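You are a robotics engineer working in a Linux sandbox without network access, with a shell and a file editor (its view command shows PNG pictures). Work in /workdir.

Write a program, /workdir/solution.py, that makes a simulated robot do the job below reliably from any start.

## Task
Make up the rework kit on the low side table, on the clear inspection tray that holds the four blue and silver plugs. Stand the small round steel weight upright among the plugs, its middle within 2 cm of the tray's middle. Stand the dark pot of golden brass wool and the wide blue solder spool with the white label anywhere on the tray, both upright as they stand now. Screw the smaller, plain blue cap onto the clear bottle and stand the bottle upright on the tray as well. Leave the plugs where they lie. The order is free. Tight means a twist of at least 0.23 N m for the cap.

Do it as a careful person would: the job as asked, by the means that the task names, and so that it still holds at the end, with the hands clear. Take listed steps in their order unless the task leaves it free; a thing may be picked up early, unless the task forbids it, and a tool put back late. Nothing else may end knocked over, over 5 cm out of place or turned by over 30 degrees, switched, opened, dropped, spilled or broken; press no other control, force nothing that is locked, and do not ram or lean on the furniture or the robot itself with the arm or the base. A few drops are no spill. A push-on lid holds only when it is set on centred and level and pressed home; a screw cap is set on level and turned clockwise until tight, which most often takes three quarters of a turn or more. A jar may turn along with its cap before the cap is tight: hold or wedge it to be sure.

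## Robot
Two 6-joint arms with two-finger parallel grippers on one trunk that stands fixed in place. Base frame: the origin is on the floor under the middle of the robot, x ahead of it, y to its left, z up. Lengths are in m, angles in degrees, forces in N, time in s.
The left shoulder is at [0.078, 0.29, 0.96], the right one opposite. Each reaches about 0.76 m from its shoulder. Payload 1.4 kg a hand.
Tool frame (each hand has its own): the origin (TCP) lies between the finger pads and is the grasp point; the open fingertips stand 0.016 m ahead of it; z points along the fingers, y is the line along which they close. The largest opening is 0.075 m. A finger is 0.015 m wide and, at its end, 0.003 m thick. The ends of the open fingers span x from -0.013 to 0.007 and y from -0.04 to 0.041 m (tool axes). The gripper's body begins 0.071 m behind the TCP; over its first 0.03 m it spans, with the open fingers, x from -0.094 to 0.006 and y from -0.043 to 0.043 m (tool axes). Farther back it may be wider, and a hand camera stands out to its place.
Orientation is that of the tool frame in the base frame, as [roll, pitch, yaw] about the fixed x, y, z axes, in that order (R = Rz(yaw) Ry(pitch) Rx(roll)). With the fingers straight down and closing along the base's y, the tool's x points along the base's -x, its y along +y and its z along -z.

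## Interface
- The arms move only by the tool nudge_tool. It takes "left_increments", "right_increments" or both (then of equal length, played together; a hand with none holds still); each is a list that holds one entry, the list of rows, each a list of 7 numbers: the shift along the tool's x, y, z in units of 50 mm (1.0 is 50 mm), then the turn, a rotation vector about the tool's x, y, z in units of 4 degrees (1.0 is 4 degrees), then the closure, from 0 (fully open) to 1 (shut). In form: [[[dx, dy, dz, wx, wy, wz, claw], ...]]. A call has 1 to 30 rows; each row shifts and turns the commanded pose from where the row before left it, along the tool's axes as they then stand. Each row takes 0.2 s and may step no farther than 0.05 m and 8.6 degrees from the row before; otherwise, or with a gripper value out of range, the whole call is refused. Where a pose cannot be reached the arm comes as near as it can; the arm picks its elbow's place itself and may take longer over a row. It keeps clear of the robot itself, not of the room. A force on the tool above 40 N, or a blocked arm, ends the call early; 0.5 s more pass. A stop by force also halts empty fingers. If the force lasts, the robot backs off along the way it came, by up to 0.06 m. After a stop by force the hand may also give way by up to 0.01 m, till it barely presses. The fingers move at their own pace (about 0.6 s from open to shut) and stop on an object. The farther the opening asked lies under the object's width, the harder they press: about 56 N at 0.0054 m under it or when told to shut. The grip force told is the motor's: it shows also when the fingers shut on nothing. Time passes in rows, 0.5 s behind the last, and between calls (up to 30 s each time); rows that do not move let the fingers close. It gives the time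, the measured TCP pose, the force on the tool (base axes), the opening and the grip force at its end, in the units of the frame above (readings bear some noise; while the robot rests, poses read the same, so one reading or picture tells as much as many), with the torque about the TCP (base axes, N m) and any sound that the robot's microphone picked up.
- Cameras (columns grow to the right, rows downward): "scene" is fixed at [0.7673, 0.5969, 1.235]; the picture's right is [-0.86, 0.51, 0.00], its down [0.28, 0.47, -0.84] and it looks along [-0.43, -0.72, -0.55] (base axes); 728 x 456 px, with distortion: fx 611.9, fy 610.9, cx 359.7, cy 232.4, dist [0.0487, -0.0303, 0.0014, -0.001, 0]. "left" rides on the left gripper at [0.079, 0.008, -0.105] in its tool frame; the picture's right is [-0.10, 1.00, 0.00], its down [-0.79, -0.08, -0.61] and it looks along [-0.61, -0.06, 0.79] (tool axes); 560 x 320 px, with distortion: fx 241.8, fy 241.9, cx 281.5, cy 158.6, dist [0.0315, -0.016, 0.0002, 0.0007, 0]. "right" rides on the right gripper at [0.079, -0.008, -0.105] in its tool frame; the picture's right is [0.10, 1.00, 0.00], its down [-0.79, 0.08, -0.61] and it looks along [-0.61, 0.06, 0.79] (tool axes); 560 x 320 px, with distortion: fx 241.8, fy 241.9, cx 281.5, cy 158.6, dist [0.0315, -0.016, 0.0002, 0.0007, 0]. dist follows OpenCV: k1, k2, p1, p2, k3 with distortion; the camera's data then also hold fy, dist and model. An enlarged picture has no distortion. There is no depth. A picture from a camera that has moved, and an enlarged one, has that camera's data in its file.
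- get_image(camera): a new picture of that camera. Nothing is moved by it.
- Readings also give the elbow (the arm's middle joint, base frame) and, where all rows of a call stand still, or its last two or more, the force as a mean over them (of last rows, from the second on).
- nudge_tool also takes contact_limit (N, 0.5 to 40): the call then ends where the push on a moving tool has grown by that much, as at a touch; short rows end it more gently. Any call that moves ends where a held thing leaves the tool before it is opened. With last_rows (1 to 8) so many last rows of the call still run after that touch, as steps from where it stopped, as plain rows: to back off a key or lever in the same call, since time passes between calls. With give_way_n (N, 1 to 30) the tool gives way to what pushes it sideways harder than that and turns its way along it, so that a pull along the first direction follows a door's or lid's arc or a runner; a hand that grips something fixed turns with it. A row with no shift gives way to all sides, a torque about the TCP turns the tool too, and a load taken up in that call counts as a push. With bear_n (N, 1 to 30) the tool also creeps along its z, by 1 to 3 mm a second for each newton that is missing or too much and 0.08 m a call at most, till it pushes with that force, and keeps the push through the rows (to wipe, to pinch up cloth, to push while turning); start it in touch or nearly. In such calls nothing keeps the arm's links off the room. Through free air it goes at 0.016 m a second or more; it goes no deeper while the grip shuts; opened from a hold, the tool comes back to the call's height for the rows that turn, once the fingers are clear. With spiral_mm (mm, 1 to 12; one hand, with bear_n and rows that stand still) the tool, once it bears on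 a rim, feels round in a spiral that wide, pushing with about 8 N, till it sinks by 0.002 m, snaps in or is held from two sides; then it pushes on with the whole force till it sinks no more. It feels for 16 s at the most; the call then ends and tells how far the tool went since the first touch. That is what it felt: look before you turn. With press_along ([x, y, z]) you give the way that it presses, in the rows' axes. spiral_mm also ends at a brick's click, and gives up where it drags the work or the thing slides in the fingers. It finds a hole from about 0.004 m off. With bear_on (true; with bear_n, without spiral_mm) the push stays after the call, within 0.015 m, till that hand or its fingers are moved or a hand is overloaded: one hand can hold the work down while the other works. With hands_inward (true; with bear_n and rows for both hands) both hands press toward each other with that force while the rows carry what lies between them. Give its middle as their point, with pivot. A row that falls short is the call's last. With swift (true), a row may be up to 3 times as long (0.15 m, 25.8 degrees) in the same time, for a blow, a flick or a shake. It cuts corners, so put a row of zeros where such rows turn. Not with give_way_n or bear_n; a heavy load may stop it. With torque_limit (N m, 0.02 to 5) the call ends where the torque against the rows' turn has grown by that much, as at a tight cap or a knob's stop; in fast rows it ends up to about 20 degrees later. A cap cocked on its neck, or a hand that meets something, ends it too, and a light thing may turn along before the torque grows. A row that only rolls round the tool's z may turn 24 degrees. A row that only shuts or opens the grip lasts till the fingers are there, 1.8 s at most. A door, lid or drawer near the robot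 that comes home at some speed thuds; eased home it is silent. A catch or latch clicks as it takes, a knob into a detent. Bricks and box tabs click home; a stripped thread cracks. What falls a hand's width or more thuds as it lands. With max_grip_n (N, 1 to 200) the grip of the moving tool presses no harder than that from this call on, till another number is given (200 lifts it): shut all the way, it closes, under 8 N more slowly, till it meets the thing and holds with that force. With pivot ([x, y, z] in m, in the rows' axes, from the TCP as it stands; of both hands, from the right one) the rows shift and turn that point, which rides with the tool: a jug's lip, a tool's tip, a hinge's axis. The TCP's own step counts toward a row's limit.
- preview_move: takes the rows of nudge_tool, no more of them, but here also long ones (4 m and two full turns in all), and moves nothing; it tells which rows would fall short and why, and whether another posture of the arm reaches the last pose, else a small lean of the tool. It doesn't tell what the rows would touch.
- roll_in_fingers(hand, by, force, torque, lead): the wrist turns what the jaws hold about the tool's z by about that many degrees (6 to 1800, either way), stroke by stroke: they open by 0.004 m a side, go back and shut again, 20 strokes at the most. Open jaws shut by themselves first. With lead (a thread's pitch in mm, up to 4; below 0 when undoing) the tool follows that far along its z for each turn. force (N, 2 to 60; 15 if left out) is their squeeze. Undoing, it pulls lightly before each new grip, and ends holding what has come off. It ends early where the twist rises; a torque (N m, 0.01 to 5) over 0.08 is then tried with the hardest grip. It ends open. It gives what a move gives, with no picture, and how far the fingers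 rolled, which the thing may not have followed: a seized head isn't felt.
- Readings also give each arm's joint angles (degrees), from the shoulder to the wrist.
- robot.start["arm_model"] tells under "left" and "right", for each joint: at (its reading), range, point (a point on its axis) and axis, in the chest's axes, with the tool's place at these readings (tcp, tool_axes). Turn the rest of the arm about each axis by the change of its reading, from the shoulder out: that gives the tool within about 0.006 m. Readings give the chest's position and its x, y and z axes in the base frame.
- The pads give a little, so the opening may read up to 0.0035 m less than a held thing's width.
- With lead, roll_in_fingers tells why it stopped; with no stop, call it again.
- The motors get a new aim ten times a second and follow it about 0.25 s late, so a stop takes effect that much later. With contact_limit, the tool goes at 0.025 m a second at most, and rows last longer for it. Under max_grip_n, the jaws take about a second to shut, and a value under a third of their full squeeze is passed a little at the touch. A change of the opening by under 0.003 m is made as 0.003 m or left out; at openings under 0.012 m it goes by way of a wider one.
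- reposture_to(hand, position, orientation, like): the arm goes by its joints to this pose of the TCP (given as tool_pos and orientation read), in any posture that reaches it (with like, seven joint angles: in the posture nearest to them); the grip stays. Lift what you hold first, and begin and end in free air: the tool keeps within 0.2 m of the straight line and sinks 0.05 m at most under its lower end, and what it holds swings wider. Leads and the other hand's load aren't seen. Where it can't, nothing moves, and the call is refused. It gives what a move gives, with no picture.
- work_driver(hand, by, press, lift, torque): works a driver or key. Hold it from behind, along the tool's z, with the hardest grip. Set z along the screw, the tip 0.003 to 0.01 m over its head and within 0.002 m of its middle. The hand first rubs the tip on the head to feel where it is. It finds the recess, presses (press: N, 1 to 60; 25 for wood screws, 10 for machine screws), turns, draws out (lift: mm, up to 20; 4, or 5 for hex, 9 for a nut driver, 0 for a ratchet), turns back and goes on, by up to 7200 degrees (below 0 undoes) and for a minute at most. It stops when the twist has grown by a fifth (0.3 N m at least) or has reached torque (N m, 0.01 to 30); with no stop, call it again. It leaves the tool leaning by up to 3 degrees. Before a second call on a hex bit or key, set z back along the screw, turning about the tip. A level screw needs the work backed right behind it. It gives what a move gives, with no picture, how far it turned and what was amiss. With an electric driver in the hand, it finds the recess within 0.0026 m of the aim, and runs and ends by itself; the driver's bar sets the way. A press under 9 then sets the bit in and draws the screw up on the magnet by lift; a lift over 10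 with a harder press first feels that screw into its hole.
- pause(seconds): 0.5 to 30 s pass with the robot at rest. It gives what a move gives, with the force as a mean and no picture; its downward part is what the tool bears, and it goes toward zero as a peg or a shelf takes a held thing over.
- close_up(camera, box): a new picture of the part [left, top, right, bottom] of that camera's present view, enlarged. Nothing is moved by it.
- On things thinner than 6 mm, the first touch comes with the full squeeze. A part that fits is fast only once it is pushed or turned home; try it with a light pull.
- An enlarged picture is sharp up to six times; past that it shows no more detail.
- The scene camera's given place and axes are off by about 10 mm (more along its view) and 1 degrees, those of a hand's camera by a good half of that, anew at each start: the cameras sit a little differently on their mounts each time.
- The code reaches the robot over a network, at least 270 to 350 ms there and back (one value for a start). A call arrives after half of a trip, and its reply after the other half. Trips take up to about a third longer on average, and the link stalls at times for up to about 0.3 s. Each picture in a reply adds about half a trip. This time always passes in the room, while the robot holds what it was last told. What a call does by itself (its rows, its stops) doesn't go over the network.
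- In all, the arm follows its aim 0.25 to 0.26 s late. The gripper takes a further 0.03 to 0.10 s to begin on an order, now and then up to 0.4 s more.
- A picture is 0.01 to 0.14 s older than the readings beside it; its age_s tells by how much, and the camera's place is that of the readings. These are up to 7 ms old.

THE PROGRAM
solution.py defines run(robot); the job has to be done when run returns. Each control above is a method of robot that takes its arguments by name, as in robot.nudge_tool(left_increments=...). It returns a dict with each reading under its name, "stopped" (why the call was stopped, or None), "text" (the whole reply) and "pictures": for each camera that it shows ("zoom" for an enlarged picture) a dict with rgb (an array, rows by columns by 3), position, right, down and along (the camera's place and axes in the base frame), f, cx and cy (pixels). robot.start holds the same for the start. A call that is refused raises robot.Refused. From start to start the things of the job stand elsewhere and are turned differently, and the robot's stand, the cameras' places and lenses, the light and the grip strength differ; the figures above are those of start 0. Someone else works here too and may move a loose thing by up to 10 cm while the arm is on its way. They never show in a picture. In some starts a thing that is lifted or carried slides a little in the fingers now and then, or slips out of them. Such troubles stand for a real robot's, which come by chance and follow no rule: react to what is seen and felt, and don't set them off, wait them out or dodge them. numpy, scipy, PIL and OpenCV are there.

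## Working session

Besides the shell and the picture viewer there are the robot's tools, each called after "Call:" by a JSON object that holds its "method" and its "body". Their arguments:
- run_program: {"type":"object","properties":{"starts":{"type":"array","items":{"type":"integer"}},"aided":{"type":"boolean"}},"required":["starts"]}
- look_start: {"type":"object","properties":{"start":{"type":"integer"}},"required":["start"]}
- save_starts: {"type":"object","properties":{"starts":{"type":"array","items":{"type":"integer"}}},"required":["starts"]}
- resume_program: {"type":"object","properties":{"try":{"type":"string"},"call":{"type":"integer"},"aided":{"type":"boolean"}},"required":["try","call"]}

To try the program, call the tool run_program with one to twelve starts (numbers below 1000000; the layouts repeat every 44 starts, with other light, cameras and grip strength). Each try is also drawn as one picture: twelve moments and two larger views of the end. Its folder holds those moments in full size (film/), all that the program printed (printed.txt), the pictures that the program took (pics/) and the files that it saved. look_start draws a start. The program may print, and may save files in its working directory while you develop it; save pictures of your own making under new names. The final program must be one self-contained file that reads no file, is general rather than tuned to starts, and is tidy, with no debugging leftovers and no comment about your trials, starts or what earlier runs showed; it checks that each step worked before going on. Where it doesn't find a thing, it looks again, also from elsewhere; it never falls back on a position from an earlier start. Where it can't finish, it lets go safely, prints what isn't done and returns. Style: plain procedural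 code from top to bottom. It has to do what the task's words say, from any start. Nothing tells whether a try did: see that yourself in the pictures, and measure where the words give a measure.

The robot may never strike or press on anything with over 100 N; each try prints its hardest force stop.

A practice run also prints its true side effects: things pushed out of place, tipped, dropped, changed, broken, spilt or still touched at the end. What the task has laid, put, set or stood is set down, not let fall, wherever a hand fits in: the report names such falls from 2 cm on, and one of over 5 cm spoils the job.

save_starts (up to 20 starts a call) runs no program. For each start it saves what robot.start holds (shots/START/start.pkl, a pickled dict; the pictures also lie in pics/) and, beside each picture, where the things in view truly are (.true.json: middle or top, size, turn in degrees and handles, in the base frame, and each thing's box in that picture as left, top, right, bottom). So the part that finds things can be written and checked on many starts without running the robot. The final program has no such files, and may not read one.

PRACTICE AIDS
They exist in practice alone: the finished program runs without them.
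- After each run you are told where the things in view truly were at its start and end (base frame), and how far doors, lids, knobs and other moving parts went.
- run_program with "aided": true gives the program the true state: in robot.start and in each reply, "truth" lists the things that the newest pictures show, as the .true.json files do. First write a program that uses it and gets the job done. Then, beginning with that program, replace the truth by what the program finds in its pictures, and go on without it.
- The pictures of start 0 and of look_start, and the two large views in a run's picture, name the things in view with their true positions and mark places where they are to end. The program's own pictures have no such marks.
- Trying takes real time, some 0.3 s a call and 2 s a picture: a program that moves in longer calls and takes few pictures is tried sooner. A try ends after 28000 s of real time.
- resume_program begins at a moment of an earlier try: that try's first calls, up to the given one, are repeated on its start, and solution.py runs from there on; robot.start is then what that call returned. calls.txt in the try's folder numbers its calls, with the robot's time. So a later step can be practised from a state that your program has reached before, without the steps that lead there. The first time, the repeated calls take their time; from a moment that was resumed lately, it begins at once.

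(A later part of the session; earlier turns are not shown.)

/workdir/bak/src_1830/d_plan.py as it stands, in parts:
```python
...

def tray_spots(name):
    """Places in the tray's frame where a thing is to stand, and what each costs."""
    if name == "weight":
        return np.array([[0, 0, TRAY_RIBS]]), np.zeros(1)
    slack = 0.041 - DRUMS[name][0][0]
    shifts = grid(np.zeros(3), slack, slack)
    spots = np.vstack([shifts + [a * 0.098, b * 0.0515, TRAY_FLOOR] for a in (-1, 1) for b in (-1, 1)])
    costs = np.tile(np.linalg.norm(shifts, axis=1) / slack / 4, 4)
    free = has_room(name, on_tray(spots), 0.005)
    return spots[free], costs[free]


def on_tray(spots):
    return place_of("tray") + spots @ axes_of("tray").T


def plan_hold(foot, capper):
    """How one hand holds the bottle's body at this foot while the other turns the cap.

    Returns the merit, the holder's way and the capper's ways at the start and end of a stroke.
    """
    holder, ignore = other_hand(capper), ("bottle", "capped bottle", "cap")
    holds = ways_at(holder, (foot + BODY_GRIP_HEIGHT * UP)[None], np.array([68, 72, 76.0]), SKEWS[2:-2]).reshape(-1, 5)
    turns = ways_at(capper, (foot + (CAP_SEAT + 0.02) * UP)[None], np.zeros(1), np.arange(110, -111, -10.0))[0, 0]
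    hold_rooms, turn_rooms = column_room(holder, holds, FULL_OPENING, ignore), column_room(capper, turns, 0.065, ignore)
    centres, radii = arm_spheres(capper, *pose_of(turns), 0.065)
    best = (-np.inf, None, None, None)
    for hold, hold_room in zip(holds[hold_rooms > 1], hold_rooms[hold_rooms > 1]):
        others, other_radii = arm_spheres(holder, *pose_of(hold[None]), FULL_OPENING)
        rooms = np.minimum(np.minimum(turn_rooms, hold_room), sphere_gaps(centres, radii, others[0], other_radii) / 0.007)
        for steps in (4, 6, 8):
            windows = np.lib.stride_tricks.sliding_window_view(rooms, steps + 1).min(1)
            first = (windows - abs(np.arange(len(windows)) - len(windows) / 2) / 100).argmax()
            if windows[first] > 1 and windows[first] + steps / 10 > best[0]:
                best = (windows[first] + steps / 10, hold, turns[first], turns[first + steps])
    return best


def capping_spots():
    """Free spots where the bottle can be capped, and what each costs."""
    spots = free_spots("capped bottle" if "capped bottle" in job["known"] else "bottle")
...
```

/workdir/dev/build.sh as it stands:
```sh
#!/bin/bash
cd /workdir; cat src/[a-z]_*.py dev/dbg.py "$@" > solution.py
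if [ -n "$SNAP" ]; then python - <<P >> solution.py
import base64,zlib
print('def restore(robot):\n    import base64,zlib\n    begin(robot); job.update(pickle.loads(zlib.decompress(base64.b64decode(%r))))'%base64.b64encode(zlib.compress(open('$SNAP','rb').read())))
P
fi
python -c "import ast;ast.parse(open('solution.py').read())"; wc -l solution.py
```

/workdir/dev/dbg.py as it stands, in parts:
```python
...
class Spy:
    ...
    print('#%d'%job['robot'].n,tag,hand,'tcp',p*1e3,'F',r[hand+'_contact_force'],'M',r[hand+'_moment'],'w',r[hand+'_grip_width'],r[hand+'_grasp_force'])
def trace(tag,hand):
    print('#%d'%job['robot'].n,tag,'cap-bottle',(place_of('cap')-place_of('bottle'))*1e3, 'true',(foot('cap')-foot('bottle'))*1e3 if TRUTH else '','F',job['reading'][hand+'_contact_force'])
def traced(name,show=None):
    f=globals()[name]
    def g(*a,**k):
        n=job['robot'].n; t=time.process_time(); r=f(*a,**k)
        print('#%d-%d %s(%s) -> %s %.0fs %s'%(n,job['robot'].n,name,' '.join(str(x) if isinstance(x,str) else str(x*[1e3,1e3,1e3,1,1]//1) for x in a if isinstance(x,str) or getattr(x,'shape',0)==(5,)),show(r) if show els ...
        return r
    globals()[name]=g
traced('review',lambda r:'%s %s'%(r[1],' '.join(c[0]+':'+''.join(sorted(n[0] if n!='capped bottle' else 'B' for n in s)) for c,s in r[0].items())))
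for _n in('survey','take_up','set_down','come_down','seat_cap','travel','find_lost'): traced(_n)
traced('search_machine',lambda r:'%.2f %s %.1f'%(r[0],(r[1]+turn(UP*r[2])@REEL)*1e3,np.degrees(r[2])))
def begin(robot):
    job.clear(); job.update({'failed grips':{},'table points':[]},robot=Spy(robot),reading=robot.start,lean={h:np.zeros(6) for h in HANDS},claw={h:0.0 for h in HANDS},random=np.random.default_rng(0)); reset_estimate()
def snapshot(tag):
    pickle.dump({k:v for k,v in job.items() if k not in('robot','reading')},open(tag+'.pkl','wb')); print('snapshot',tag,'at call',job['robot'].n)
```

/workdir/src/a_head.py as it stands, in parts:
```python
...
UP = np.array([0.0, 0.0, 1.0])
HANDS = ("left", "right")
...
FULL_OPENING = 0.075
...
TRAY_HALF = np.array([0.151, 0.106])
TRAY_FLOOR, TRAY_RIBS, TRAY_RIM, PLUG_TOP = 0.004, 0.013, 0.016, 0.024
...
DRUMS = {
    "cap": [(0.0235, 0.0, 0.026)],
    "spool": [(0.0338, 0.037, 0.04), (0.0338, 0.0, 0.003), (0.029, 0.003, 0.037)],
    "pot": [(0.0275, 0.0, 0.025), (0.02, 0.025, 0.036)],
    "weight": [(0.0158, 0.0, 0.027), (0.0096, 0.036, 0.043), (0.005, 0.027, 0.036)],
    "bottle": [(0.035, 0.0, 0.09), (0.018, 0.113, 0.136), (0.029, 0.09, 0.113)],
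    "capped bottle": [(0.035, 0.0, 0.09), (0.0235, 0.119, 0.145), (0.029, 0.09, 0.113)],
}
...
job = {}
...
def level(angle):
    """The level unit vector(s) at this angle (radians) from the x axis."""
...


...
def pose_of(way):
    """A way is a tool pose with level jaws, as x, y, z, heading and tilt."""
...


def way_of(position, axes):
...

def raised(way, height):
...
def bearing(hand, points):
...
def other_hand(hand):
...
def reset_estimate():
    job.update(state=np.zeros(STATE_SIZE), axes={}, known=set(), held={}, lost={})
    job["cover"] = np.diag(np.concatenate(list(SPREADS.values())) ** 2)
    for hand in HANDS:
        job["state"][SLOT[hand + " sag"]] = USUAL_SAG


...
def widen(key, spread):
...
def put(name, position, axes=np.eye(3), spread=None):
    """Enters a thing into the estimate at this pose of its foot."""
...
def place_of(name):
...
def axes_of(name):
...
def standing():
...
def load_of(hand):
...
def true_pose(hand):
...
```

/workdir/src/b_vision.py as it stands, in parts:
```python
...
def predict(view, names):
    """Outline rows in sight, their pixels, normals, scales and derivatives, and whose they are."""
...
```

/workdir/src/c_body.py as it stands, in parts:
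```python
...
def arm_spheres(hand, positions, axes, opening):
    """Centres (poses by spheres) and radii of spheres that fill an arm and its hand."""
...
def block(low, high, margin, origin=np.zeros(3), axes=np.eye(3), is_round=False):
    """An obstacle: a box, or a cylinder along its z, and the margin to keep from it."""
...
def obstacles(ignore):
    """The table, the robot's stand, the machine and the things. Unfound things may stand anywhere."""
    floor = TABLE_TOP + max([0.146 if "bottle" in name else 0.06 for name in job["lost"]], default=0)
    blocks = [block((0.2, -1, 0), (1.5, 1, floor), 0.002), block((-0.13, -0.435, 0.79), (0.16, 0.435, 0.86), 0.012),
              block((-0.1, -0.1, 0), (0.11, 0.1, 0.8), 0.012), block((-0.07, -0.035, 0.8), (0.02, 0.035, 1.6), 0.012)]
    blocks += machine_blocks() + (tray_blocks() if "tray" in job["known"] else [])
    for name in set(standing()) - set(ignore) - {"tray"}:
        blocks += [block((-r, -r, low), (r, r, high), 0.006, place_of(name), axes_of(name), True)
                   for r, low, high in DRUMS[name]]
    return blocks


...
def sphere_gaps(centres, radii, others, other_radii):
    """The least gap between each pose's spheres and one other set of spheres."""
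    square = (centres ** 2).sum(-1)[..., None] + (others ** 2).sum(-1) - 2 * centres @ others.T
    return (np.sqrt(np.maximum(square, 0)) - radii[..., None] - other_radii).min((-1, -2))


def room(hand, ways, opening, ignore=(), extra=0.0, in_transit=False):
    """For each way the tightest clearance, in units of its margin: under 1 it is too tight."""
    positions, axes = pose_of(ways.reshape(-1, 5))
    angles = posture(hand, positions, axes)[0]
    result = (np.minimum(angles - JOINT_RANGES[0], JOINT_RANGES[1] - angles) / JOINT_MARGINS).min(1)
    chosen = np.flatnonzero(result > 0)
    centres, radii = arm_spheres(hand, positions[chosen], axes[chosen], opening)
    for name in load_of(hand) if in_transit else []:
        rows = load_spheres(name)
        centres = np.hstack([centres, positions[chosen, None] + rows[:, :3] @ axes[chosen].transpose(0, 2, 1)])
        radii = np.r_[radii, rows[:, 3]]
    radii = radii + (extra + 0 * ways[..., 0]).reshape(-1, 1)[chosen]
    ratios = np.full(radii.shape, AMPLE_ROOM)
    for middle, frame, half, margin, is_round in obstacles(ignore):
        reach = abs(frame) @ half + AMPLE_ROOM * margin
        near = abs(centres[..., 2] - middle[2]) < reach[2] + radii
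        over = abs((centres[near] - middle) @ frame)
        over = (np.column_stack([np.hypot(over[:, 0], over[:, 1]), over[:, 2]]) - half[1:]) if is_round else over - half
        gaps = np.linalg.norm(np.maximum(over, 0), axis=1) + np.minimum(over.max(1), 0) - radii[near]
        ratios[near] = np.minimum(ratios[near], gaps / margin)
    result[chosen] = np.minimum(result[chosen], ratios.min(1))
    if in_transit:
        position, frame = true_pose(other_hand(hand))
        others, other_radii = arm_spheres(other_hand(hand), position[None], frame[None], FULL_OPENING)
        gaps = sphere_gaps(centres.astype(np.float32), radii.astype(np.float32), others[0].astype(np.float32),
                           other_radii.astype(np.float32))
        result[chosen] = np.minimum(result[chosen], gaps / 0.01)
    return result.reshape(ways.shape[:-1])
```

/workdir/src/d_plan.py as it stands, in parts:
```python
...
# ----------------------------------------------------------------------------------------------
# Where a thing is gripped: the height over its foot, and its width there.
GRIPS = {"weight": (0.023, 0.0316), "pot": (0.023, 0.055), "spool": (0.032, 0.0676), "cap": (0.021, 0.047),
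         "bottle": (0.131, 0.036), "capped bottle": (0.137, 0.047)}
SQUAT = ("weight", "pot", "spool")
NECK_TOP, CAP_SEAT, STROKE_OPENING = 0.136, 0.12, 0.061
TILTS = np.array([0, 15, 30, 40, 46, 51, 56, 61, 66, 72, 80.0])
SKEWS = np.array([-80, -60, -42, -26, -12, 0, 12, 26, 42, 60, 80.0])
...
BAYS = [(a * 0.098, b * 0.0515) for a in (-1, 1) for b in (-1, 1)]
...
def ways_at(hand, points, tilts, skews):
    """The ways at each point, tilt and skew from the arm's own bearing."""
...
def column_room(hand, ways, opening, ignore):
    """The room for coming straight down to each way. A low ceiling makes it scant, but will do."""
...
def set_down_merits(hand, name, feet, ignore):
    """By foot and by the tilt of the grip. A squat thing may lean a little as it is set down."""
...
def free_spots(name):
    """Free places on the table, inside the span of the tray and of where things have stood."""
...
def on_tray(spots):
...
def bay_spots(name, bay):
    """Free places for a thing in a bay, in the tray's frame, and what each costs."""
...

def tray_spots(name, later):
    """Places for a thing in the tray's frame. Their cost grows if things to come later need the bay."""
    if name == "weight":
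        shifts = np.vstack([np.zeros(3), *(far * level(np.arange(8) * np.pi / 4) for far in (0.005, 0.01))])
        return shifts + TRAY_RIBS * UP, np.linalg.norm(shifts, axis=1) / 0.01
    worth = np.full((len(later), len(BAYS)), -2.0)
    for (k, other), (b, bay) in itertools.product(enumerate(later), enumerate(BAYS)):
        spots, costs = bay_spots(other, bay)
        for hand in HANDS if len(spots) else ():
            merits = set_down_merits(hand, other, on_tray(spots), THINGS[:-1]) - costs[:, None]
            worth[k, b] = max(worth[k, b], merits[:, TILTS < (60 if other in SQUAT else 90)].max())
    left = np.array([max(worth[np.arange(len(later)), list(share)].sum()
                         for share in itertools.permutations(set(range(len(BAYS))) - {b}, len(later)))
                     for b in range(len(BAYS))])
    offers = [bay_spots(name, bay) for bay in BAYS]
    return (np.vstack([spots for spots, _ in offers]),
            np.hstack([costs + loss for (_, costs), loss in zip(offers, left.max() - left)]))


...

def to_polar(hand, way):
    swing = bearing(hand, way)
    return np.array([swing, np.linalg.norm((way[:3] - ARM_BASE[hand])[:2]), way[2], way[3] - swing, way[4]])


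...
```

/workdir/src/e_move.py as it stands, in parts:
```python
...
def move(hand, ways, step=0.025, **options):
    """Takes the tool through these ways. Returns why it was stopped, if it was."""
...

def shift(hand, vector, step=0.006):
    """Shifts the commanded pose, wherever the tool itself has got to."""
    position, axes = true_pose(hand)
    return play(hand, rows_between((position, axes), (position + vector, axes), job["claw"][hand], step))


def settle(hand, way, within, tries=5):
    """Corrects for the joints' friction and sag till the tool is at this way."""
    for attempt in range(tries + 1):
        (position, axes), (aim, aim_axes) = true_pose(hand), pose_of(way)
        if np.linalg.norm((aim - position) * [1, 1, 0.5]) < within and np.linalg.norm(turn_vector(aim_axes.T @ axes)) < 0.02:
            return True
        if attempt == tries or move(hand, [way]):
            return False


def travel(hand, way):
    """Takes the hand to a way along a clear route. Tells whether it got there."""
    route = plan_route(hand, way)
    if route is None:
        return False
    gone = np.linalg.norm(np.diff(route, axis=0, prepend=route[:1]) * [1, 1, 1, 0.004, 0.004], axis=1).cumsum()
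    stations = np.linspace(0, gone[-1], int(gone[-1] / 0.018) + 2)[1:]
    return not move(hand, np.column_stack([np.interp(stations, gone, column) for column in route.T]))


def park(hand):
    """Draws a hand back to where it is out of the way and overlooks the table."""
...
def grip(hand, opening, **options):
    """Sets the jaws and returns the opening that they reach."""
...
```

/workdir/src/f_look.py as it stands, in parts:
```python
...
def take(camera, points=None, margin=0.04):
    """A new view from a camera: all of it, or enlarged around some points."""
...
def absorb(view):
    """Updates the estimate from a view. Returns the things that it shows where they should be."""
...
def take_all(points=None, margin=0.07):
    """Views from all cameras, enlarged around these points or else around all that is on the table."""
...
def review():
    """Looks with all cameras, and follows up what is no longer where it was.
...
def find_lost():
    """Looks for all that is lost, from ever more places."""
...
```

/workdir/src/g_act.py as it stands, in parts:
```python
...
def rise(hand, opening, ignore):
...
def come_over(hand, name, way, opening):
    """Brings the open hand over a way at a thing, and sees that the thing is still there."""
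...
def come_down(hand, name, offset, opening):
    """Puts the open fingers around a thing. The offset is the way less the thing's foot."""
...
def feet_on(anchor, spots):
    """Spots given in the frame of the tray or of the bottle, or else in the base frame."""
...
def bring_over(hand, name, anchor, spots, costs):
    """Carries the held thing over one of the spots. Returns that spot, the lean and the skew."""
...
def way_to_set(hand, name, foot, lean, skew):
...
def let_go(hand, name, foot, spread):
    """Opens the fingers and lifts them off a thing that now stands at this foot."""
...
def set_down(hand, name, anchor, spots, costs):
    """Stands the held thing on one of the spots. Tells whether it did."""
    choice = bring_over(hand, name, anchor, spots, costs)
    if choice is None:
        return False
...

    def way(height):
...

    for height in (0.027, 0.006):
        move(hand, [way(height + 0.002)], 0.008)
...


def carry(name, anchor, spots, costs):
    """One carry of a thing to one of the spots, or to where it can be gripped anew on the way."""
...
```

```bash
cd /workdir; python - <<'E'
p='src/d_plan.py'; s=open(p).read()
a=s.index('def tray_spots'); b=s.index('def to_polar')
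s=s[:a]+'''def tray_spots(name):
    """For each place on the tray that a thing may take: its spots, and what each costs."""
    if name != "weight":
        return {bay: bay_spots(name, bay) for bay in BAYS}
    shifts = np.vstack([np.zeros(3), *(far * level(np.arange(8) * np.pi / 4) for far in (0.005, 0.01))])
    return {"middle": (shifts + TRAY_RIBS * UP, np.linalg.norm(shifts, axis=1) / 0.01)}


def worth_left(later, taken):
    """How well the things that come later can be set down, when they share out the other places."""
    worths = []
    for name in later:
        worths.append({})
        for place, (spots, costs) in tray_spots(name).items():
            merits = [(set_down_merits(hand, name, on_tray(spots[::2]), later) - costs[::2, None])[:, TILTS <= GRIPS[name][2]].max()
                      for hand in HANDS if len(spots) and place != taken]
            worths[-1][place] = max(merits + [-6.0])
    return max(sum(worth[place] for worth, place in zip(worths, share))
               for share in itertools.product(*worths) if len(set(share)) == len(share))


def goal_spots(name, later):
    """A thing's spots in the tray's frame. They cost more where they hinder the things that come later."""
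    offers = {place: offer for place, offer in tray_spots(name).items() if len(offer[0])}
    worths = []
    for place, (spots, costs) in offers.items():
        job["imagined"] = {name: on_tray(spots[costs.argmin()])}
        worths.append(worth_left(later, place) if len(offers) > 1 else 0)
    job["imagined"] = {}
    return (np.vstack([np.zeros((0, 3))] + [spots for spots, _ in offers.values()]),
            np.hstack([[]] + [costs + max(worths) - worth for (_, costs), worth in zip(offers.values(), worths)]))


def plan_hold(foot):
    """How one hand holds the bottle's body at this foot while the other turns the cap.

    Returns the merit, the hand that turns, the holder's way and the ways at a stroke's start and end.
    """
    ignore, best = ("bottle", "capped bottle", "cap"), (-np.inf, None, None, None, None)
    for capper, holder in (HANDS, HANDS[::-1]):
        holds = ways_at(holder, foot[None], np.array([68, 72, 76, 80.0]), SKEWS[2:-2])[0]
        holds[..., 2] += np.array([0.055, 0.065, 0.074, 0.083])[:, None]
        holds[..., :3] -= 0.004 * level(np.radians(holds[..., 3]))
        hold_rooms = column_room(holder, holds, FULL_OPENING, ignore)
        holds, hold_rooms = holds[hold_rooms > 1], hold_rooms[hold_rooms > 1]
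        sweeps = ways_at(capper, (foot + STROKE_HEIGHT * UP)[None], np.array([0, 15, 30, 42.0]), np.arange(110, -111, -10.0))[0]
        for sweep, sweep_rooms in zip(sweeps, column_room(capper, sweeps, STROKE_OPENING, ignore)):
            sweep, sweep_rooms = sweep[sweep_rooms > 1], sweep_rooms[sweep_rooms > 1]
            centres, radii = arm_spheres(capper, *pose_of(sweep), STROKE_OPENING)
            for hold, hold_room in zip(holds, hold_rooms) if len(sweep) > 3 else ():
                others, other_radii = arm_spheres(holder, *pose_of(hold[None]), FULL_OPENING)
                rooms = np.minimum(np.minimum(sweep_rooms, hold_room), sphere_gaps(centres, radii, others[0], other_radii) / 0.006)
                for steps in (3, 4, 6):
                    for first, last in zip(range(len(sweep)), range(steps, len(sweep))):
                        least = rooms[first:last + 1].min() * (sweep[first, 3] - sweep[last, 3] < 10 * steps + 1)
                        merit = least + steps / 6 - abs(hold[3] - bearing(holder, hold)) / 200 - sweep[0, 4] / 40
                        if least > 1 and merit > best[0]:
                            best = (merit, capper, hold, sweep[first], sweep[last])
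    return best


def capping_spots(name):
    """Free spots where the cap can be tightened, and what each costs."""
    spots = free_spots(name)
    merits = np.array([plan_hold(spot)[0] for spot in spots])
    fine = merits > 0
    return spots[fine], merits.max(initial=0) - merits[fine] + 2 * np.linalg.norm(spots[fine] - place_of(name), axis=1)


'''+s[b:]
s=s.replace('''# Where a thing is gripped: the height over its foot, and its width there.
GRIPS = {"weight": (0.023, 0.0316), "pot": (0.023, 0.055), "spool": (0.032, 0.0676), "cap": (0.021, 0.047),
         "bottle": (0.131, 0.036), "capped bottle": (0.137, 0.047)}''','''# How a thing is gripped: the height over its foot, its width there, and the greatest tilt of the hand.
GRIPS = {"weight": (0.023, 0.0316, 56), "pot": (0.023, 0.055, 56), "spool": (0.032, 0.0676, 56),
         "cap": (0.021, 0.047, 56), "bottle": (0.131, 0.036, 80), "capped bottle": (0.134, 0.047, 80)}''')
s=s.replace('NECK_TOP, CAP_SEAT, STROKE_OPENING = 0.136, 0.12, 0.061','NECK_TOP, CAP_SEAT, STROKE_HEIGHT, STROKE_OPENING = 0.136, 0.12, 0.139, 0.061')
open(p,'w').write(s)

p='src/c_body.py'; s=open(p).read()
s=s.replace('''    for name in set(standing()) - set(ignore) - {"tray"}:
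        blocks += [block((-r, -r, low), (r, r, high), 0.006, place_of(name), axes_of(name), True)
                   for r, low, high in DRUMS[name]]
    return blocks''','''    feet = {name: place_of(name) for name in standing() if name != "tray" and name not in ignore}
    return blocks + [block((-r, -r, low), (r, r, high), 0.006, foot, is_round=True)
                     for name, foot in {**feet, **job["imagined"]}.items() for r, low, high in DRUMS[name]]''')
s=s.replace('''    square = (centres ** 2).sum(-1)[..., None] + (others ** 2).sum(-1) - 2 * centres @ others.T
''','''    centres, radii, others, other_radii = (np.float32(array) for array in (centres, radii, others, other_radii))
    square = (centres ** 2).sum(-1)[..., None] + (others ** 2).sum(-1) - 2 * centres @ others.T
''').replace('''        gaps = sphere_gaps(centres.astype(np.float32), radii.astype(np.float32), others[0].astype(np.float32),
                           other_radii.astype(np.float32))
        result[chosen] = np.minimum(result[chosen], gaps / 0.01)''','''        result[chosen] = np.minimum(result[chosen], sphere_gaps(centres, radii, others[0], other_radii) / 0.008)''')
open(p,'w').write(s)
p='src/a_head.py'; s=open(p).read()
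s=s.replace('held={}, lost={})','held={}, lost={}, imagined={})').replace('(0.0235, 0.119, 0.145)','(0.0235, 0.118, 0.144)')
open(p,'w').write(s)

p='src/e_move.py'; s=open(p).read()
a=s.index('def shift('); b=s.index('def settle')
s=s[:a]+s[b:]
s=s.replace('''def travel(''','''def feel_down(hand, way, depth):
    """Steps down over a way till the hand is this far under it, or is held up.

    The arm is soft, so it only bears lightly on what it meets. Returns how far the hand then is
    above the way, and how far its aim has run ahead of it.
    """
    lag, here = 0.0, way_of(*true_pose(hand))
    while here[2] > way[2] - depth and lag < 0.0065:
        aim = np.r_[(way if lag < 0.002 else here)[:2], here[2] - 0.003, (way if lag < 0.002 else here)[3:]]
        stopped, here = move(hand, [aim]), way_of(*true_pose(hand))
        lag = lag + here[2] - aim[2] if here[2] - aim[2] > 0.001 else 0.0
        if stopped:
            break
    return here[2] - way[2], lag


def travel(''')
open(p,'w').write(s)

p='src/g_act.py'; s=open(p).read()
a=s.index('    for height in (0.027, 0.006):'); b=s.index('def carry(')
s=s[:a]+'''    for attempt in range(3):
        for height in (0.027, 0.009)[attempt > 0:]:
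            move(hand, [way(height)], 0.008)
            if name not in job["held"]:
                return False
            absorb(take(hand))
        above, lag = feel_down(hand, way(0), 0.004)
        trace("touch %.1f %.1f" % (above * 1e3, lag * 1e3), hand, name)
        if name not in job["held"]:
            return False
        if above < 0.005 or attempt == 2:
            break
        move(hand, [raised(way_of(*true_pose(hand)), lag + 0.012)], 0.008)
        widen(name, [0.003, 0.0005, 0.003, 0.005, 0.05, 0.005])
        review()
    let_go(hand, name, np.r_[place_of(name)[:2], feet_on(anchor, spot)[2]], [0.003, 0.003, 0.001, 0.002, 0.002, 0.002])
    return True


'''+s[b:]
open(p,'w').write(s)
E
cat > src/h_cap.py <<'E'


# ----------------------------------------------------------------------------------------------
# Capping the bottle
# ----------------------------------------------------------------------------------------------
TIGHT_TWIST = 0.48


def seat_cap(hand):
    """Lowers the held cap over the bottle's neck and lets go of it there."""
    choice = bring_over(hand, "cap", "bottle", NECK_TOP * UP[None], np.zeros(1))
    if choice is None:
        return False

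    def way():
        return way_to_set(hand, "cap", feet_on("bottle", NECK_TOP * UP), 0.0, choice[2])

    move(hand, [raised(way(), 0.01)], 0.008)
    for attempt in range(14):
        if "cap" not in job["held"]:
            return False
        for view in take_all([feet_on("bottle", z * UP) for z in (0.1, 0.17)], 0.035):
            absorb(view)
            keep(view)
        aside = np.sqrt(max(attempt - 1, 0)) * 0.001 * level(np.array(2.4 * attempt))
        above, lag = feel_down(hand, way() + np.r_[aside, 0, 0], 0.011)
        trace("peck %.1f %.1f" % (above * 1e3, lag * 1e3), hand, "cap")
        if "cap" not in job["held"]:
            return False
        if above < -0.007:
            let_go(hand, "cap", feet_on("bottle", CAP_SEAT * UP), [0.002, 0.002, 0.003, 0.02, 0.02, 0.002])
            return True
        move(hand, [raised(way_of(*true_pose(hand)), lag + 0.008)], 0.008)
        widen("bottle", [0.001, 0.001, 0, 0, 0, 0])
        widen("cap", [0.0007, 0.0002, 0.0007, 0.005, 0.02, 0.005])
    return False


def cap_is_seated():
    if not {"cap", "bottle"} <= set(standing()):
        return False
    return np.linalg.norm(place_of("cap") - feet_on("bottle", CAP_SEAT * UP)) < 0.007


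def turn_cap(capper, holder, first, last):
    """Turns the cap stroke by stroke till both wrists feel that it is tight. The ways are from the foot."""
    def twist():
        return (job["reading"][capper + "_moment"][2] - job["reading"][holder + "_moment"][2]) / 2

    for _ in range(int(900 / (first[3] - last[3]))):
        foot = np.r_[place_of("capped bottle"), 0, 0]
        settle(capper, first + foot, 0.0015, 2)
        if abs(grip(capper, 0) - GRIPS["cap"][1]) > 0.005:
            return False
        idle, heading = twist(), first[3]
        for _ in range(10):
            reach = 4 if twist() - idle > 0.22 else 90
            ways = np.tile(first + foot, (int(min(reach, heading - last[3]) / 3) + 1, 1))
            ways[:, 3] = np.linspace(heading, max(heading - reach, last[3]), len(ways) + 1)[1:]
            move(capper, ways, torque_limit=0.35)
            gone = (heading - way_of(*true_pose(capper))[3] + 180) % 360 - 180
            heading, job["turned"] = heading - gone, job["turned"] + gone
            print("   turned %.0f twist %.2f idle %.2f" % (job["turned"], twist(), idle), job["reading"]["stopped"])
            if min(twist(), twist() - idle) > TIGHT_TWIST:
                move(capper, [np.r_[ways[0, :3], heading + 3, first[4]]])
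                return True
            if heading < last[3] + 3:
                break
        grip(capper, STROKE_OPENING)
        move(capper, np.linspace(np.r_[first[:3], heading, first[4]], first, 6)[1:] + foot)
    return False


def tighten():
    """One hand holds the bottle's body while the other screws the cap down."""
    name = "capped bottle"
    _, capper, *ways = plan_hold(place_of(name))
    holder = other_hand(capper)
    hold, first, last = ways - np.r_[place_of(name), 0, 0]
    if not come_over(holder, name, ways[0], FULL_OPENING):
        return False
    if come_down(holder, name, hold, FULL_OPENING) and abs(grip(holder, 0) - 2 * DRUMS[name][0][0]) < 0.006:
        widen(name, [0.002, 0.002, 0, 0.01, 0.01, 0])
        if come_over(capper, name, first + np.r_[place_of(name), 0, 0], STROKE_OPENING):
            job["tight"] = come_down(capper, name, first, STROKE_OPENING) and turn_cap(capper, holder, first, last)
            grip(capper, STROKE_OPENING)
            rise(capper, STROKE_OPENING, (name,))
        park(capper)
    grip(holder, FULL_OPENING)
    rise(holder, FULL_OPENING, (name,))
    put(name, place_of(name), np.eye(3), [0.004, 0.004, 0.0003, 0.002, 0.002, 0.002])
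    return job["tight"]


def cap_bottle():
    """The next step toward a tight cap: make room for both hands, seat the cap, or tighten it."""
    bottle = "capped bottle" if "capped bottle" in job["known"] else "bottle"
    if plan_hold(place_of(bottle))[0] > 0:
        return tighten() if bottle == "capped bottle" else carry("cap", "bottle", CAP_SEAT * UP[None], np.zeros(1))
    if bottle == "bottle" or job["turned"] > 120:
        return carry(bottle, None, *capping_spots(bottle))
    put("bottle", place_of(bottle), np.eye(3), [0.002] * 6)
    put("cap", place_of(bottle) + CAP_SEAT * UP, np.eye(3), [0.002] * 6)
    job["known"].remove(bottle)
    spots = free_spots("cap")
    return carry("cap", None, spots, np.zeros(len(spots)))
E
cat > src/z_run.py <<'E'


# ----------------------------------------------------------------------------------------------
# The job
# ----------------------------------------------------------------------------------------------
KIT = ("weight", "pot", "spool", "capped bottle")


def is_placed(name):
    if not {name, "tray"} <= set(standing()):
        return False
    offset = abs((place_of(name) - place_of("tray")) @ axes_of("tray"))[:2]
    return np.linalg.norm(offset) < 0.016 if name == "weight" else (offset < TRAY_HALF - DRUMS[name][0][0]).all()


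def steps_left():
    steps = [name for name in KIT[:3] if not is_placed(name)]
    return steps + (["cap"] if not job["tight"] else [] if is_placed("capped bottle") else ["capped bottle"])


def free_hands():
    """Sets down on the table whatever a hand still holds, and draws both hands back."""
    for name, hand in list(job["held"].items()):
        spots = free_spots(name)
        if len(spots):
            set_down(hand, name, None, spots, 3 * np.linalg.norm(spots - place_of(name), axis=1))
    for hand in sorted(HANDS, key=lambda side: -true_pose(side)[0][0]):
        if not load_of(hand):
            park(hand)
            if job["claw"][hand] > 0:
                grip(hand, FULL_OPENING)


def take_stock():
    """Brings the estimate of where everything stands up to date."""
    review()
    find_lost()
    if cap_is_seated():
        put("capped bottle", place_of("bottle"), np.eye(3), [0.002, 0.002, 0.0003, 0.002, 0.002, 0.002])
        job["known"] -= {"cap", "bottle"}


def do_step(step):
    if step == "cap":
        return cap_bottle()
    later = [name for name in KIT if name != step and not is_placed(name)]
    return carry(step, "tray", *goal_spots(step, later))


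def run(robot):
    job.clear()
    job.update({"failed grips": {}, "table points": []}, robot=robot, reading=robot.start, tight=False, turned=0.0,
               lean={hand: np.zeros(6) for hand in HANDS}, claw=dict.fromkeys(HANDS, 0.0), random=np.random.default_rng(0))
    reset_estimate()
    survey(robot.start)
    failures = dict.fromkeys((*KIT, "cap"), 0)
    for _ in range(30):
        steps = [step for step in steps_left() if failures[step] < 6]
        if not steps or job["lost"] or job["held"]:
            break
        step = min(steps, key=lambda step: failures[step] // 2 + 2 * (step == "capped bottle"))
        failures[step] += not do_step(step)
        free_hands()
        take_stock()
    print("Not done:", steps_left())
E
python - <<'E'
p='/workdir/dev/dbg.py'; s=open(p).read()
a=s.index('def trace(tag'); b=s.index('def traced')
s=s[:a]+'''def trace(tag,hand,name):
    ref='bottle' if name=='cap' else 'tray'
    print('#%d'%job['robot'].n,tag,name,'est',(place_of(name)-place_of(ref))*1e3, 'true',(foot(name.split()[-1])-foot(ref))*1e3 if TRUTH else '','F',job['reading'][hand+'_contact_force'])
def keep(view,names=None,tag=''):
    im=np.clip(view['colour'],0,255).astype(np.uint8); im[view['covered']>0]//=2
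    rows,pixels,normals,scale,depth,slopes,owner=predict(view,names or list(job['known']))
    for q in pixels: cv2.circle(im,np.round(q).astype(int).tolist(),1,(255,0,0),-1)
    cv2.imwrite('k%03d_%s%s.jpg'%(job['robot'].n,view['camera'],tag),im[:,:,::-1])
'''+s[b:]
s=s.replace("('survey','take_up','set_down','come_down','seat_cap','travel','find_lost')","('survey','take_up','set_down','come_down','seat_cap','travel','do_step','tighten')")
s=s.replace("job.update({'failed grips':{},'table points':[]},robot","job.update({'failed grips':{},'table points':[]},tight=False,turned=0.0,robot")
s+='''_run=run
def run(robot):
    try: _run(Spy(robot))
    finally: snapshot('end')
_survey=survey
def survey(start):
    _survey(start); snapshot('survey')
_ts=take_stock
def take_stock():
    _ts(); pickle.dump({k:v for k,v in job.items() if k not in('robot','reading')},open('s%d.pkl'%job['robot'].n,'wb'))
'''
s=s.replace("; print('snapshot',tag,'at call',job['robot'].n)","")
open(p,'w').write(s)
E
dev/build.sh
```

```text
1784 solution.py
```

Call:
{"method": "run_program", "body": {"starts": [0,5], "aided": true}}

```text
start 0: the program ran to its end; ended at 1032 s after 597 calls; force stops 0; side effects: none; picture: runs/022_start0/film.png
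truly, at the start (base frame, m): test weight middle [0.358, 0.105, 0.682], turned -55.0 degrees; parts tray middle [0.61, 0.019, 0.668], turned 90.0 degrees; brass wool pot middle [0.44, 0.107, 0.678], turned -159.0 degrees; solder spool middle [0.45, -0.006, 0.68], turned 180.0 degrees; brine bottle middle [0.383, -0.112, 0.728], turned -158.0 degrees; cap middle [0.35, 0.019, 0.673], turned 90.0 degrees; inspection machine take-up spool middle [0.649, 0.03, 1.175], turned to 0.0 degrees (shut 0.0, open 360.0); data plug middle [0.555, 0.059, 0.674], turned 180.0 degrees; data plug middle [0.555, -0.021, 0.674], turned 180.0 degrees
truly, at the end (base frame, m): test weight middle [0.612, 0.018, 0.692], turned -49.0 degrees; parts tray middle [0.61, 0.019, 0.668], turned 90.0 degrees; brass wool pot middle [0.56, 0.118, 0.682], turned 168.0 degrees; solder spool middle [0.561, -0.081, 0.684], turned -179.0 degrees; brine bottle middle [0.321, -0.112, 0.728], turned 111.0 degrees; cap middle [0.321, -0.112, 0.789], turned -88.0 degrees
truly, parts that move: inspection machine take-up spool turns from 0 (shut) to 360 (open) degrees: 0 at the start, 0 to 0 on the way, 0 at the end
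 the measured one
#576 STOP stopped in row 3 (right hand): the torque grew by the amount asked; the commanded pose is now the measured one
   turned 551 twist 0.01 idle -0.01 stopped in row 3 (right hand): the torque grew by the amount asked; the commanded pose is now the measured one
#577 STOP stopped in row 3 (right hand): the torque grew by the amount asked; the commanded pose is now the measured one
   turned 552 twist -0.01 idle -0.01 stopped in row 3 (right hand): the torque grew by the amount asked; the commanded pose is now the measured one
#578 STOP stopped in row 3 (right hand): the torque grew by the amount asked; the commanded pose is now the measured one
   turned 552 twist 0.01 idle -0.01 stopped in row 3 (right hand): the torque grew by the amount asked; the commanded pose is now the measured one
#579 STOP stopped in row 3 (right hand): the torque grew by the amount asked; the commanded pose is now the measured one
   turned 553 twist 0.00 idle -0.01 stopped in row 3 (right hand): the torque grew by the amount asked; the commanded pose is now the measured one
#580 STOP stopped in row 3 (right hand): the torque grew by the amount asked; the commanded pose is now the measured one
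   turned 553 twist 0.01 idle -0.01 stopped in row 3 (right hand): the torque grew by the amount asked; the commanded pose is now the measured one
#581 STOP stopped in row 3 (right hand): the torque grew by the amount asked; the commanded pose is now the measured one
   turned 554 twist -0.01 idle -0.01 stopped in row 3 (right hand): the torque grew by the amount asked; the commanded pose is now the measured one
#582 STOP stopped in row 3 (right hand): the torque grew by the amount asked; the commanded pose is now the measured one
   turned 554 twist -0.02 idle -0.01 stopped in row 3 (right hand): the torque grew by the amount asked; the commanded pose is now the measured one
#583 STOP stopped in row 3 (right hand): the torque grew by the amount asked; the commanded pose is now the measured one
   turned 554 twist 0.00 idle -0.01 stopped in row 3 (right hand): the torque grew by the amount asked; the commanded pose is now the measured one
#588-589 travel(right [ 224. -257.  910.   45.   28.]) -> True 1s 
#508-591 tighten() -> False 7s 
#508-591 do_step(cap) -> False 7s 
#591-593 travel(left [224. 343. 910. -55.  28.]) -> True 1s 
#594-597 review() -> True s:Bpstw l:Bpstw r:Bpst 1s spo[-6 -5  0] pot[-3 -6  1] wei[-5 -7  0] cap[-3 -2 -2] tra[-4 -7  0]
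Not done: ['cap']

start 5: the program ran to its end; ended at 1387 s after 843 calls; force stops 0; side effects: none; picture: runs/022_start5/film.png
truly, at the start (base frame, m): test weight middle [0.413, -0.089, 0.682], turned 78.0 degrees; parts tray middle [0.59, 0.087, 0.668], turned -168.0 degrees; brass wool pot middle [0.477, -0.211, 0.678], turned -169.0 degrees; solder spool middle [0.601, -0.116, 0.68], turned 18.0 degrees; brine bottle middle [0.721, -0.205, 0.728], turned 131.0 degrees; inspection machine take-up spool middle [0.47, -0.001, 1.175], turned to 0.0 degrees (shut 0.0, open 360.0); data plug middle [0.54, 0.133, 0.674], turned -78.0 degrees; data plug middle [0.562, 0.025, 0.674], turned -78.0 degrees; cap middle [0.58, -0.208, 0.673], turned 180.0 degrees; data plug middle [0.618, 0.149, 0.674], turned -78.0 degrees; data plug middle [0.64, 0.041, 0.674], turned -78.0 degrees
truly, at the end (base frame, m): test weight middle [0.587, 0.089, 0.692], turned 51.0 degrees; parts tray middle [0.59, 0.087, 0.668], turned -168.0 degrees; brass wool pot middle [0.508, 0.017, 0.682], turned -145.0 degrees; solder spool middle [0.485, 0.121, 0.684], turned 44.0 degrees; brine bottle middle [0.392, -0.094, 0.728], turned -104.0 degrees; cap middle [0.392, -0.094, 0.789], turned -156.0 degrees
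truly, parts that move: inspection machine take-up spool turns from 0 (shut) to 360 (open) degrees: 0 at the start, 0 to 0 on the way, 0 at the end
 STOP stopped in row 3 (right hand): the torque grew by the amount asked; the commanded pose is now the measured one
   turned 741 twist -0.10 idle 0.06 stopped in row 3 (right hand): the torque grew by the amount asked; the commanded pose is now the measured one
#823 STOP stopped in row 3 (right hand): the torque grew by the amount asked; the commanded pose is now the measured one
   turned 743 twist -0.01 idle 0.06 stopped in row 3 (right hand): the torque grew by the amount asked; the commanded pose is now the measured one
#824 STOP stopped in row 3 (right hand): the torque grew by the amount asked; the commanded pose is now the measured one
   turned 743 twist -0.08 idle 0.06 stopped in row 3 (right hand): the torque grew by the amount asked; the commanded pose is now the measured one
#825 STOP stopped in row 3 (right hand): the torque grew by the amount asked; the commanded pose is now the measured one
   turned 744 twist -0.01 idle 0.06 stopped in row 3 (right hand): the torque grew by the amount asked; the commanded pose is now the measured one
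#826 STOP stopped in row 3 (right hand): the torque grew by the amount asked; the commanded pose is now the measured one
   turned 745 twist 0.01 idle 0.06 stopped in row 3 (right hand): the torque grew by the amount asked; the commanded pose is now the measured one
#827 STOP stopped in row 3 (right hand): the torque grew by the amount asked; the commanded pose is now the measured one
   turned 745 twist -0.04 idle 0.06 stopped in row 3 (right hand): the torque grew by the amount asked; the commanded pose is now the measured one
#828 STOP stopped in row 3 (right hand): the torque grew by the amount asked; the commanded pose is now the measured one
   turned 746 twist -0.04 idle 0.06 stopped in row 3 (right hand): the torque grew by the amount asked; the commanded pose is now the measured one
#829 STOP stopped in row 3 (right hand): the torque grew by the amount asked; the commanded pose is now the measured one
   turned 746 twist -0.04 idle 0.06 stopped in row 3 (right hand): the torque grew by the amount asked; the commanded pose is now the measured one
#834-835 travel(right [ 224. -344.  910.   50.   28.]) -> True 1s 
#751-837 tighten() -> False 7s 
#751-837 do_step(cap) -> False 7s 
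#837-839 travel(left [224. 343. 910. -55.  28.]) -> True 1s 
The capped bottle has moved.
#840-843 review() -> False s:pstw l:pst r:stw 1s spo[-4 -8  1] pot[-6 -7  1] wei[-6 -9  1] cap[-6 -6  0] tra[-6 -9  0]
Not done: ['cap']
```

```bash
cd /workdir; cat > dev/log.sh <<'E'
#!/bin/bash
grep -v 'STOP stopped in row . (.* the torque grew' /workdir/runs/$1/printed.txt | sed 's/stopped in row \(.*\) (.* the torque grew.*/TQ\1/' | cut -c1-${2:-170}
E
chmod +x dev/log.sh; dev/log.sh 022_start0 | head -90
```

```text
#4-4 search_machine() -> 0.90 [ 626.3   32.7 1175. ] -89.6 6s 
#4-5 travel(left [224. 343. 910. -50.  28.]) -> True 0s 
#5-6 travel(right [ 224. -257.  910.   50.   28.]) -> True 0s 
#0-9 survey() -> None 20s cap[-3 -3  0] spo[-4 -4  0] pot[-3 -5  1] wei[-3 -3  0] bot[-5 -3  0] tra[-6 -6  0]
#10-11 travel(left [334. 116. 737. -34.  40.]) -> True 0s 
#11-14 review() -> True s:bcpstw l:bcpstw r:bcptw 1s cap[-3 -3  0] spo[-4 -5  0] pot[-3 -5  1] wei[-2 -4  0] bot[-5 -4 -1] tra[-5 -7  0]
#14-20 come_down(left weight [  0.   0.  23. -34.  40.]) -> True 0s 
#9-22 take_up(left weight [355. 101. 682. -34.  40.]) -> True 1s 
#22-23 travel(left [606.  11. 752. -28.  39.]) -> True 0s 
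#23-26 review() -> True s:bcpst l:tw r:bcpt 1s cap[-3 -4  0] spo[-4 -5  0] pot[-2 -5  1] wei[-4 -6 -1] bot[-5 -4 -1] tra[-5 -7  0]
#35 touch -2.6 6.8 weight est [ 3.3 -3.9 10.3] true [ 2. -1. 10.] F [-3.8, 2.1, 1.6]
#22-37 set_down(left weight tray) -> True 2s 
#9-37 do_step(weight) -> True 4s 
#37-39 travel(left [224. 343. 910. -55.  28.]) -> True 0s 
#40-43 review() -> True s:bcpstw l:bcpstw r:bcpt 1s cap[-3 -4  0] spo[-4 -5  0] pot[-2 -5  1] wei[-5 -6  1] bot[-5 -4 -1] tra[-5 -7  0]
#44-45 travel(left [428. 106. 738. -28.  15.]) -> True 0s 
#45-48 review() -> True s:pstw l:bcpstw r:bcpt 1s cap[-3 -4  0] spo[-4 -5  0] pot[-2 -5  1] wei[-5 -7  0] bot[-5 -4 -1] tra[-5 -7  0]
#48-53 come_down(left pot [  0.   0.  23. -28.  15.]) -> True 0s 
#43-55 take_up(left pot [437. 101. 683. -28.  15.]) -> True 2s 
#55-56 travel(left [555. 110. 743. -61.  14.]) -> True 1s 
#56-59 review() -> True s:bcptw l:bpst r:bcptw 1s cap[-3 -4  0] spo[-4 -5  0] pot[-2 -7  0] wei[-5 -7  0] bot[-5 -4  0] tra[-5 -7  0]
#69 touch 0.6 7.7 pot est [-47.   99.1   4.5] true [-50.   99.    4.5] F [-4.1, 1.5, 3.6]
#55-71 set_down(left pot tray) -> True 2s 
#43-71 do_step(pot) -> True 6s 
#71-72 travel(left [224. 343. 910. -54.  28.]) -> True 0s 
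#72-75 review() -> True s:bcpstw l:bcpstw r:bcptw 1s cap[-2 -4  0] spo[-3 -5  0] pot[-2 -8  1] wei[-5 -8  0] bot[-5 -5  0] tra[-4 -7  0]
#76-77 travel(left [426.   4. 747. -39.  40.]) -> True 0s 
#77-80 review() -> True s:bcpstw l:bpstw r:bcptw 1s cap[-2 -4  0] spo[-3 -5  0] pot[-2 -8  1] wei[-5 -7  0] bot[-5 -4  0] tra[-4 -7  0]
#80-88 come_down(left spool [  0.   0.  32. -39.  40.]) -> True 1s 
#75-90 take_up(left spool [446. -12. 692. -39.  40.]) -> True 2s 
#90-91 travel(left [551. -85. 749. -39.  39.]) -> True 0s 
#91-94 review() -> True s:bcpstw l:stw r:bcpstw 1s cap[-2 -4  0] spo[-4 -5  0] pot[-2 -8  1] wei[-4 -7  0] bot[-4 -4  0] tra[-4 -7  0]
#103 touch 0.1 8.6 spool est [ -49.6 -101.3    4.1] true [ -49. -100.    4.] F [-7.7, 6.5, 3.1]
#90-105 set_down(left spool tray) -> True 2s 
#75-105 do_step(spool) -> True 5s 
#105-107 travel(left [224. 343. 910. -54.  28.]) -> True 0s 
#107-110 review() -> True s:bcpstw l:bcpstw r:bcpstw 1s cap[-2 -4  0] spo[-5 -6  0] pot[-2 -7  1] wei[-4 -8  0] bot[-4 -5  0] tra[-4 -7  0]
#111-112 travel(right [347.  15. 736.  47.   0.]) -> True 0s 
#112-115 review() -> True s:bcpstw l:bcpstw r:cstw 1s cap[-2 -4  0] spo[-5 -6  0] pot[-2 -7  1] wei[-4 -8  0] bot[-4 -5  0] tra[-4 -7  0]
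#115-122 come_down(right cap [ 0.  0. 21. 47.  0.]) -> True 0s 
#110-124 take_up(right cap [347.  15. 681.  47.   0.]) -> True 2s 
#124-125 travel(right [ 380. -116.  873.   29.    0.]) -> True 1s 
#125-128 review() -> True s:bcpstw l:bcpstw r:bcpstw 1s cap[-4 -5 -1] spo[-5 -6  0] pot[-2 -7  1] wei[-4 -8  0] bot[-4 -5  0] tra[-4 -7  0]
#138 peck -0.4 6.6 cap est [  1.5   1.  135.6] true [  2.   0. 136.] F [3.6, 1.7, 4.9]
#149 peck -11.7 0.0 cap est [ -0.1   1.2 124.3] true [ -1.   0. 124.] F [-0.4, 0.3, 1.4]
#124-151 seat_cap(right) -> True 3s 
#110-151 do_step(cap) -> True 5s 
#151-152 travel(right [ 230. -300.  910.   48.   28.]) -> True 0s 
#153-156 review() -> True s:bcpstw l:bcpstw r:cstw 1s cap[-5 -4  0] spo[-5 -6  0] pot[-2 -6  1] wei[-4 -7  0] bot[-5 -4  0] tra[-4 -7  0]
#157-159 travel(left [ 374. -115.  788.  -41.   76.]) -> True 1s 
#159-162 review() -> True s:Bpstw l: r:Bstw 1s spo[-5 -6  0] pot[-2 -7  1] wei[-5 -7  0] cap[-5 -4  0] tra[-4 -7  0]
#156-162 tighten() -> False 2s 
#156-162 do_step(cap) -> False 2s 
#162-164 travel(left [224. 343. 910. -53.  28.]) -> True 0s 
#164-167 review() -> True s:Bpstw l:Bpstw r:Bst 1s spo[-6 -6  0] pot[-2 -6  1] wei[-5 -7  0] cap[-5 -4  0] tra[-4 -7  0]
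#168-170 travel(left [ 374. -115.  789.  -41.   76.]) -> True 0s 
#170-173 review() -> True s:Bpstw l:s r:Bstw 1s spo[-6 -6  0] pot[-3 -6  1] wei[-5 -7  0] cap[-5 -4  0] tra[-4 -7  0]
#167-173 tighten() -> False 2s 
#167-173 do_step(cap) -> False 2s 
#173-175 travel(left [224. 343. 910. -53.  28.]) -> True 0s 
#175-178 review() -> True s:Bpstw l:Bpstw r:Bstw 1s spo[-6 -6  0] pot[-3 -6  1] wei[-5 -7  0] cap[-5 -4  0] tra[-5 -7  0]
#179-181 travel(left [ 374. -115.  789.  -41.   76.]) -> True 0s 
#181-184 review() -> True s:Bpstw l:Bs r:Bstw 1s spo[-6 -6  0] pot[-3 -6  1] wei[-5 -7  0] cap[-5 -4  0] tra[-5 -7  0]
#184-189 come_down(left capped bottle [ -4.   2.  73. -41.  76.]) -> True 1s 
#191-192 travel(right [ 377. -117.  854.  -11.    0.]) -> True 1s 
#192-195 review() -> True s:Bpstw l:t r:Bpst 1s spo[-6 -6  0] pot[-3 -6  1] wei[-5 -7  0] cap[-4 -4  0] tra[-5 -7  0]
#195-201 come_down(right capped bottle [  0.   0. 139. -11.   0.]) -> True 0s 
   turned 60 twist 0.06 idle 0.07 None
   turned 119 twist 0.07 idle -0.04 None
   turned 178 twist 0.08 idle -0.04 None
   turned 237 twist 0.12 idle 0.01 None
   turned 297 twist 0.07 idle -0.01 None
   turned 356 twist 0.10 idle 0.00 None
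   turned 415 twist 0.18 idle -0.04 None
   turned 427 twist -0.14 idle -0.03 TQ7
   turned 429 twist -0.09 idle -0.03 TQ3
   turned 432 twist -0.07 idle -0.03 TQ3
   turned 435 twist 0.00 idle -0.03 TQ3
   turned 436 twist -0.05 idle -0.03 TQ3
   turned 436 twist 0.01 idle -0.03 TQ3
   turned 436 twist 0.04 idle -0.03 TQ3
   turned 437 twist 0.03 idle -0.03 TQ3
   turned 437 twist -0.01 idle -0.03 TQ3
   turned 438 twist 0.00 idle -0.03 TQ3
   turned 438 twist 0.01 idle -0.04 TQ3
   turned 438 twist 0.03 idle -0.04 TQ3
   turned 439 twist 0.00 idle -0.04 TQ3
   turned 439 twist 0.04 idle -0.04 TQ3
   turned 440 twist 0.01 idle -0.04 TQ3
   turned 441 twist 0.00 idle -0.04 TQ3
```

```bash
cd /workdir/runs/022_start0; ls *.jpg; ls pics | sed -n '60,80p' | tr '\n' ' '; python - <<'E'
import cv2,glob,numpy as np
fs=sorted(glob.glob('k1*.jpg'))[:3]
ims=[cv2.resize(cv2.imread(f),(560,330)) for f in fs]
import os
c=[f for f in sorted(glob.glob('pics/*.png')) if os.path.basename(f)[:3] in('161',)]; print(c,cv2.imread(fs[0]).shape,cv2.imread(fs[1]).shape)
ims+=[cv2.resize(cv2.imread(f),(560,330)) for f in c[:1]] or [ims[0]*0]
cv2.imwrite('/tmp/a.png',np.vstack([np.hstack(ims[:2]),np.hstack(ims[2:4])]))
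E
```

```text
k132_left.jpg
k132_right.jpg
k132_scene.jpg
k142_left.jpg
k142_right.jpg
k142_scene.jpg
077_zoom.png 079_zoom.json 079_zoom.png 091_zoom.json 091_zoom.png 092_zoom.json 092_zoom.png 093_zoom.json 093_zoom.png 097_zoom.json 097_zoom.png 098_zoom.json 098_zoom.png 099_zoom.json 099_zoom.png 101_zoom.json 101_zoom.png 106_zoom.json 106_zoom.png 113_zoom.json 113_zoom.png [] (318, 560, 3) (318, 560, 3)
```

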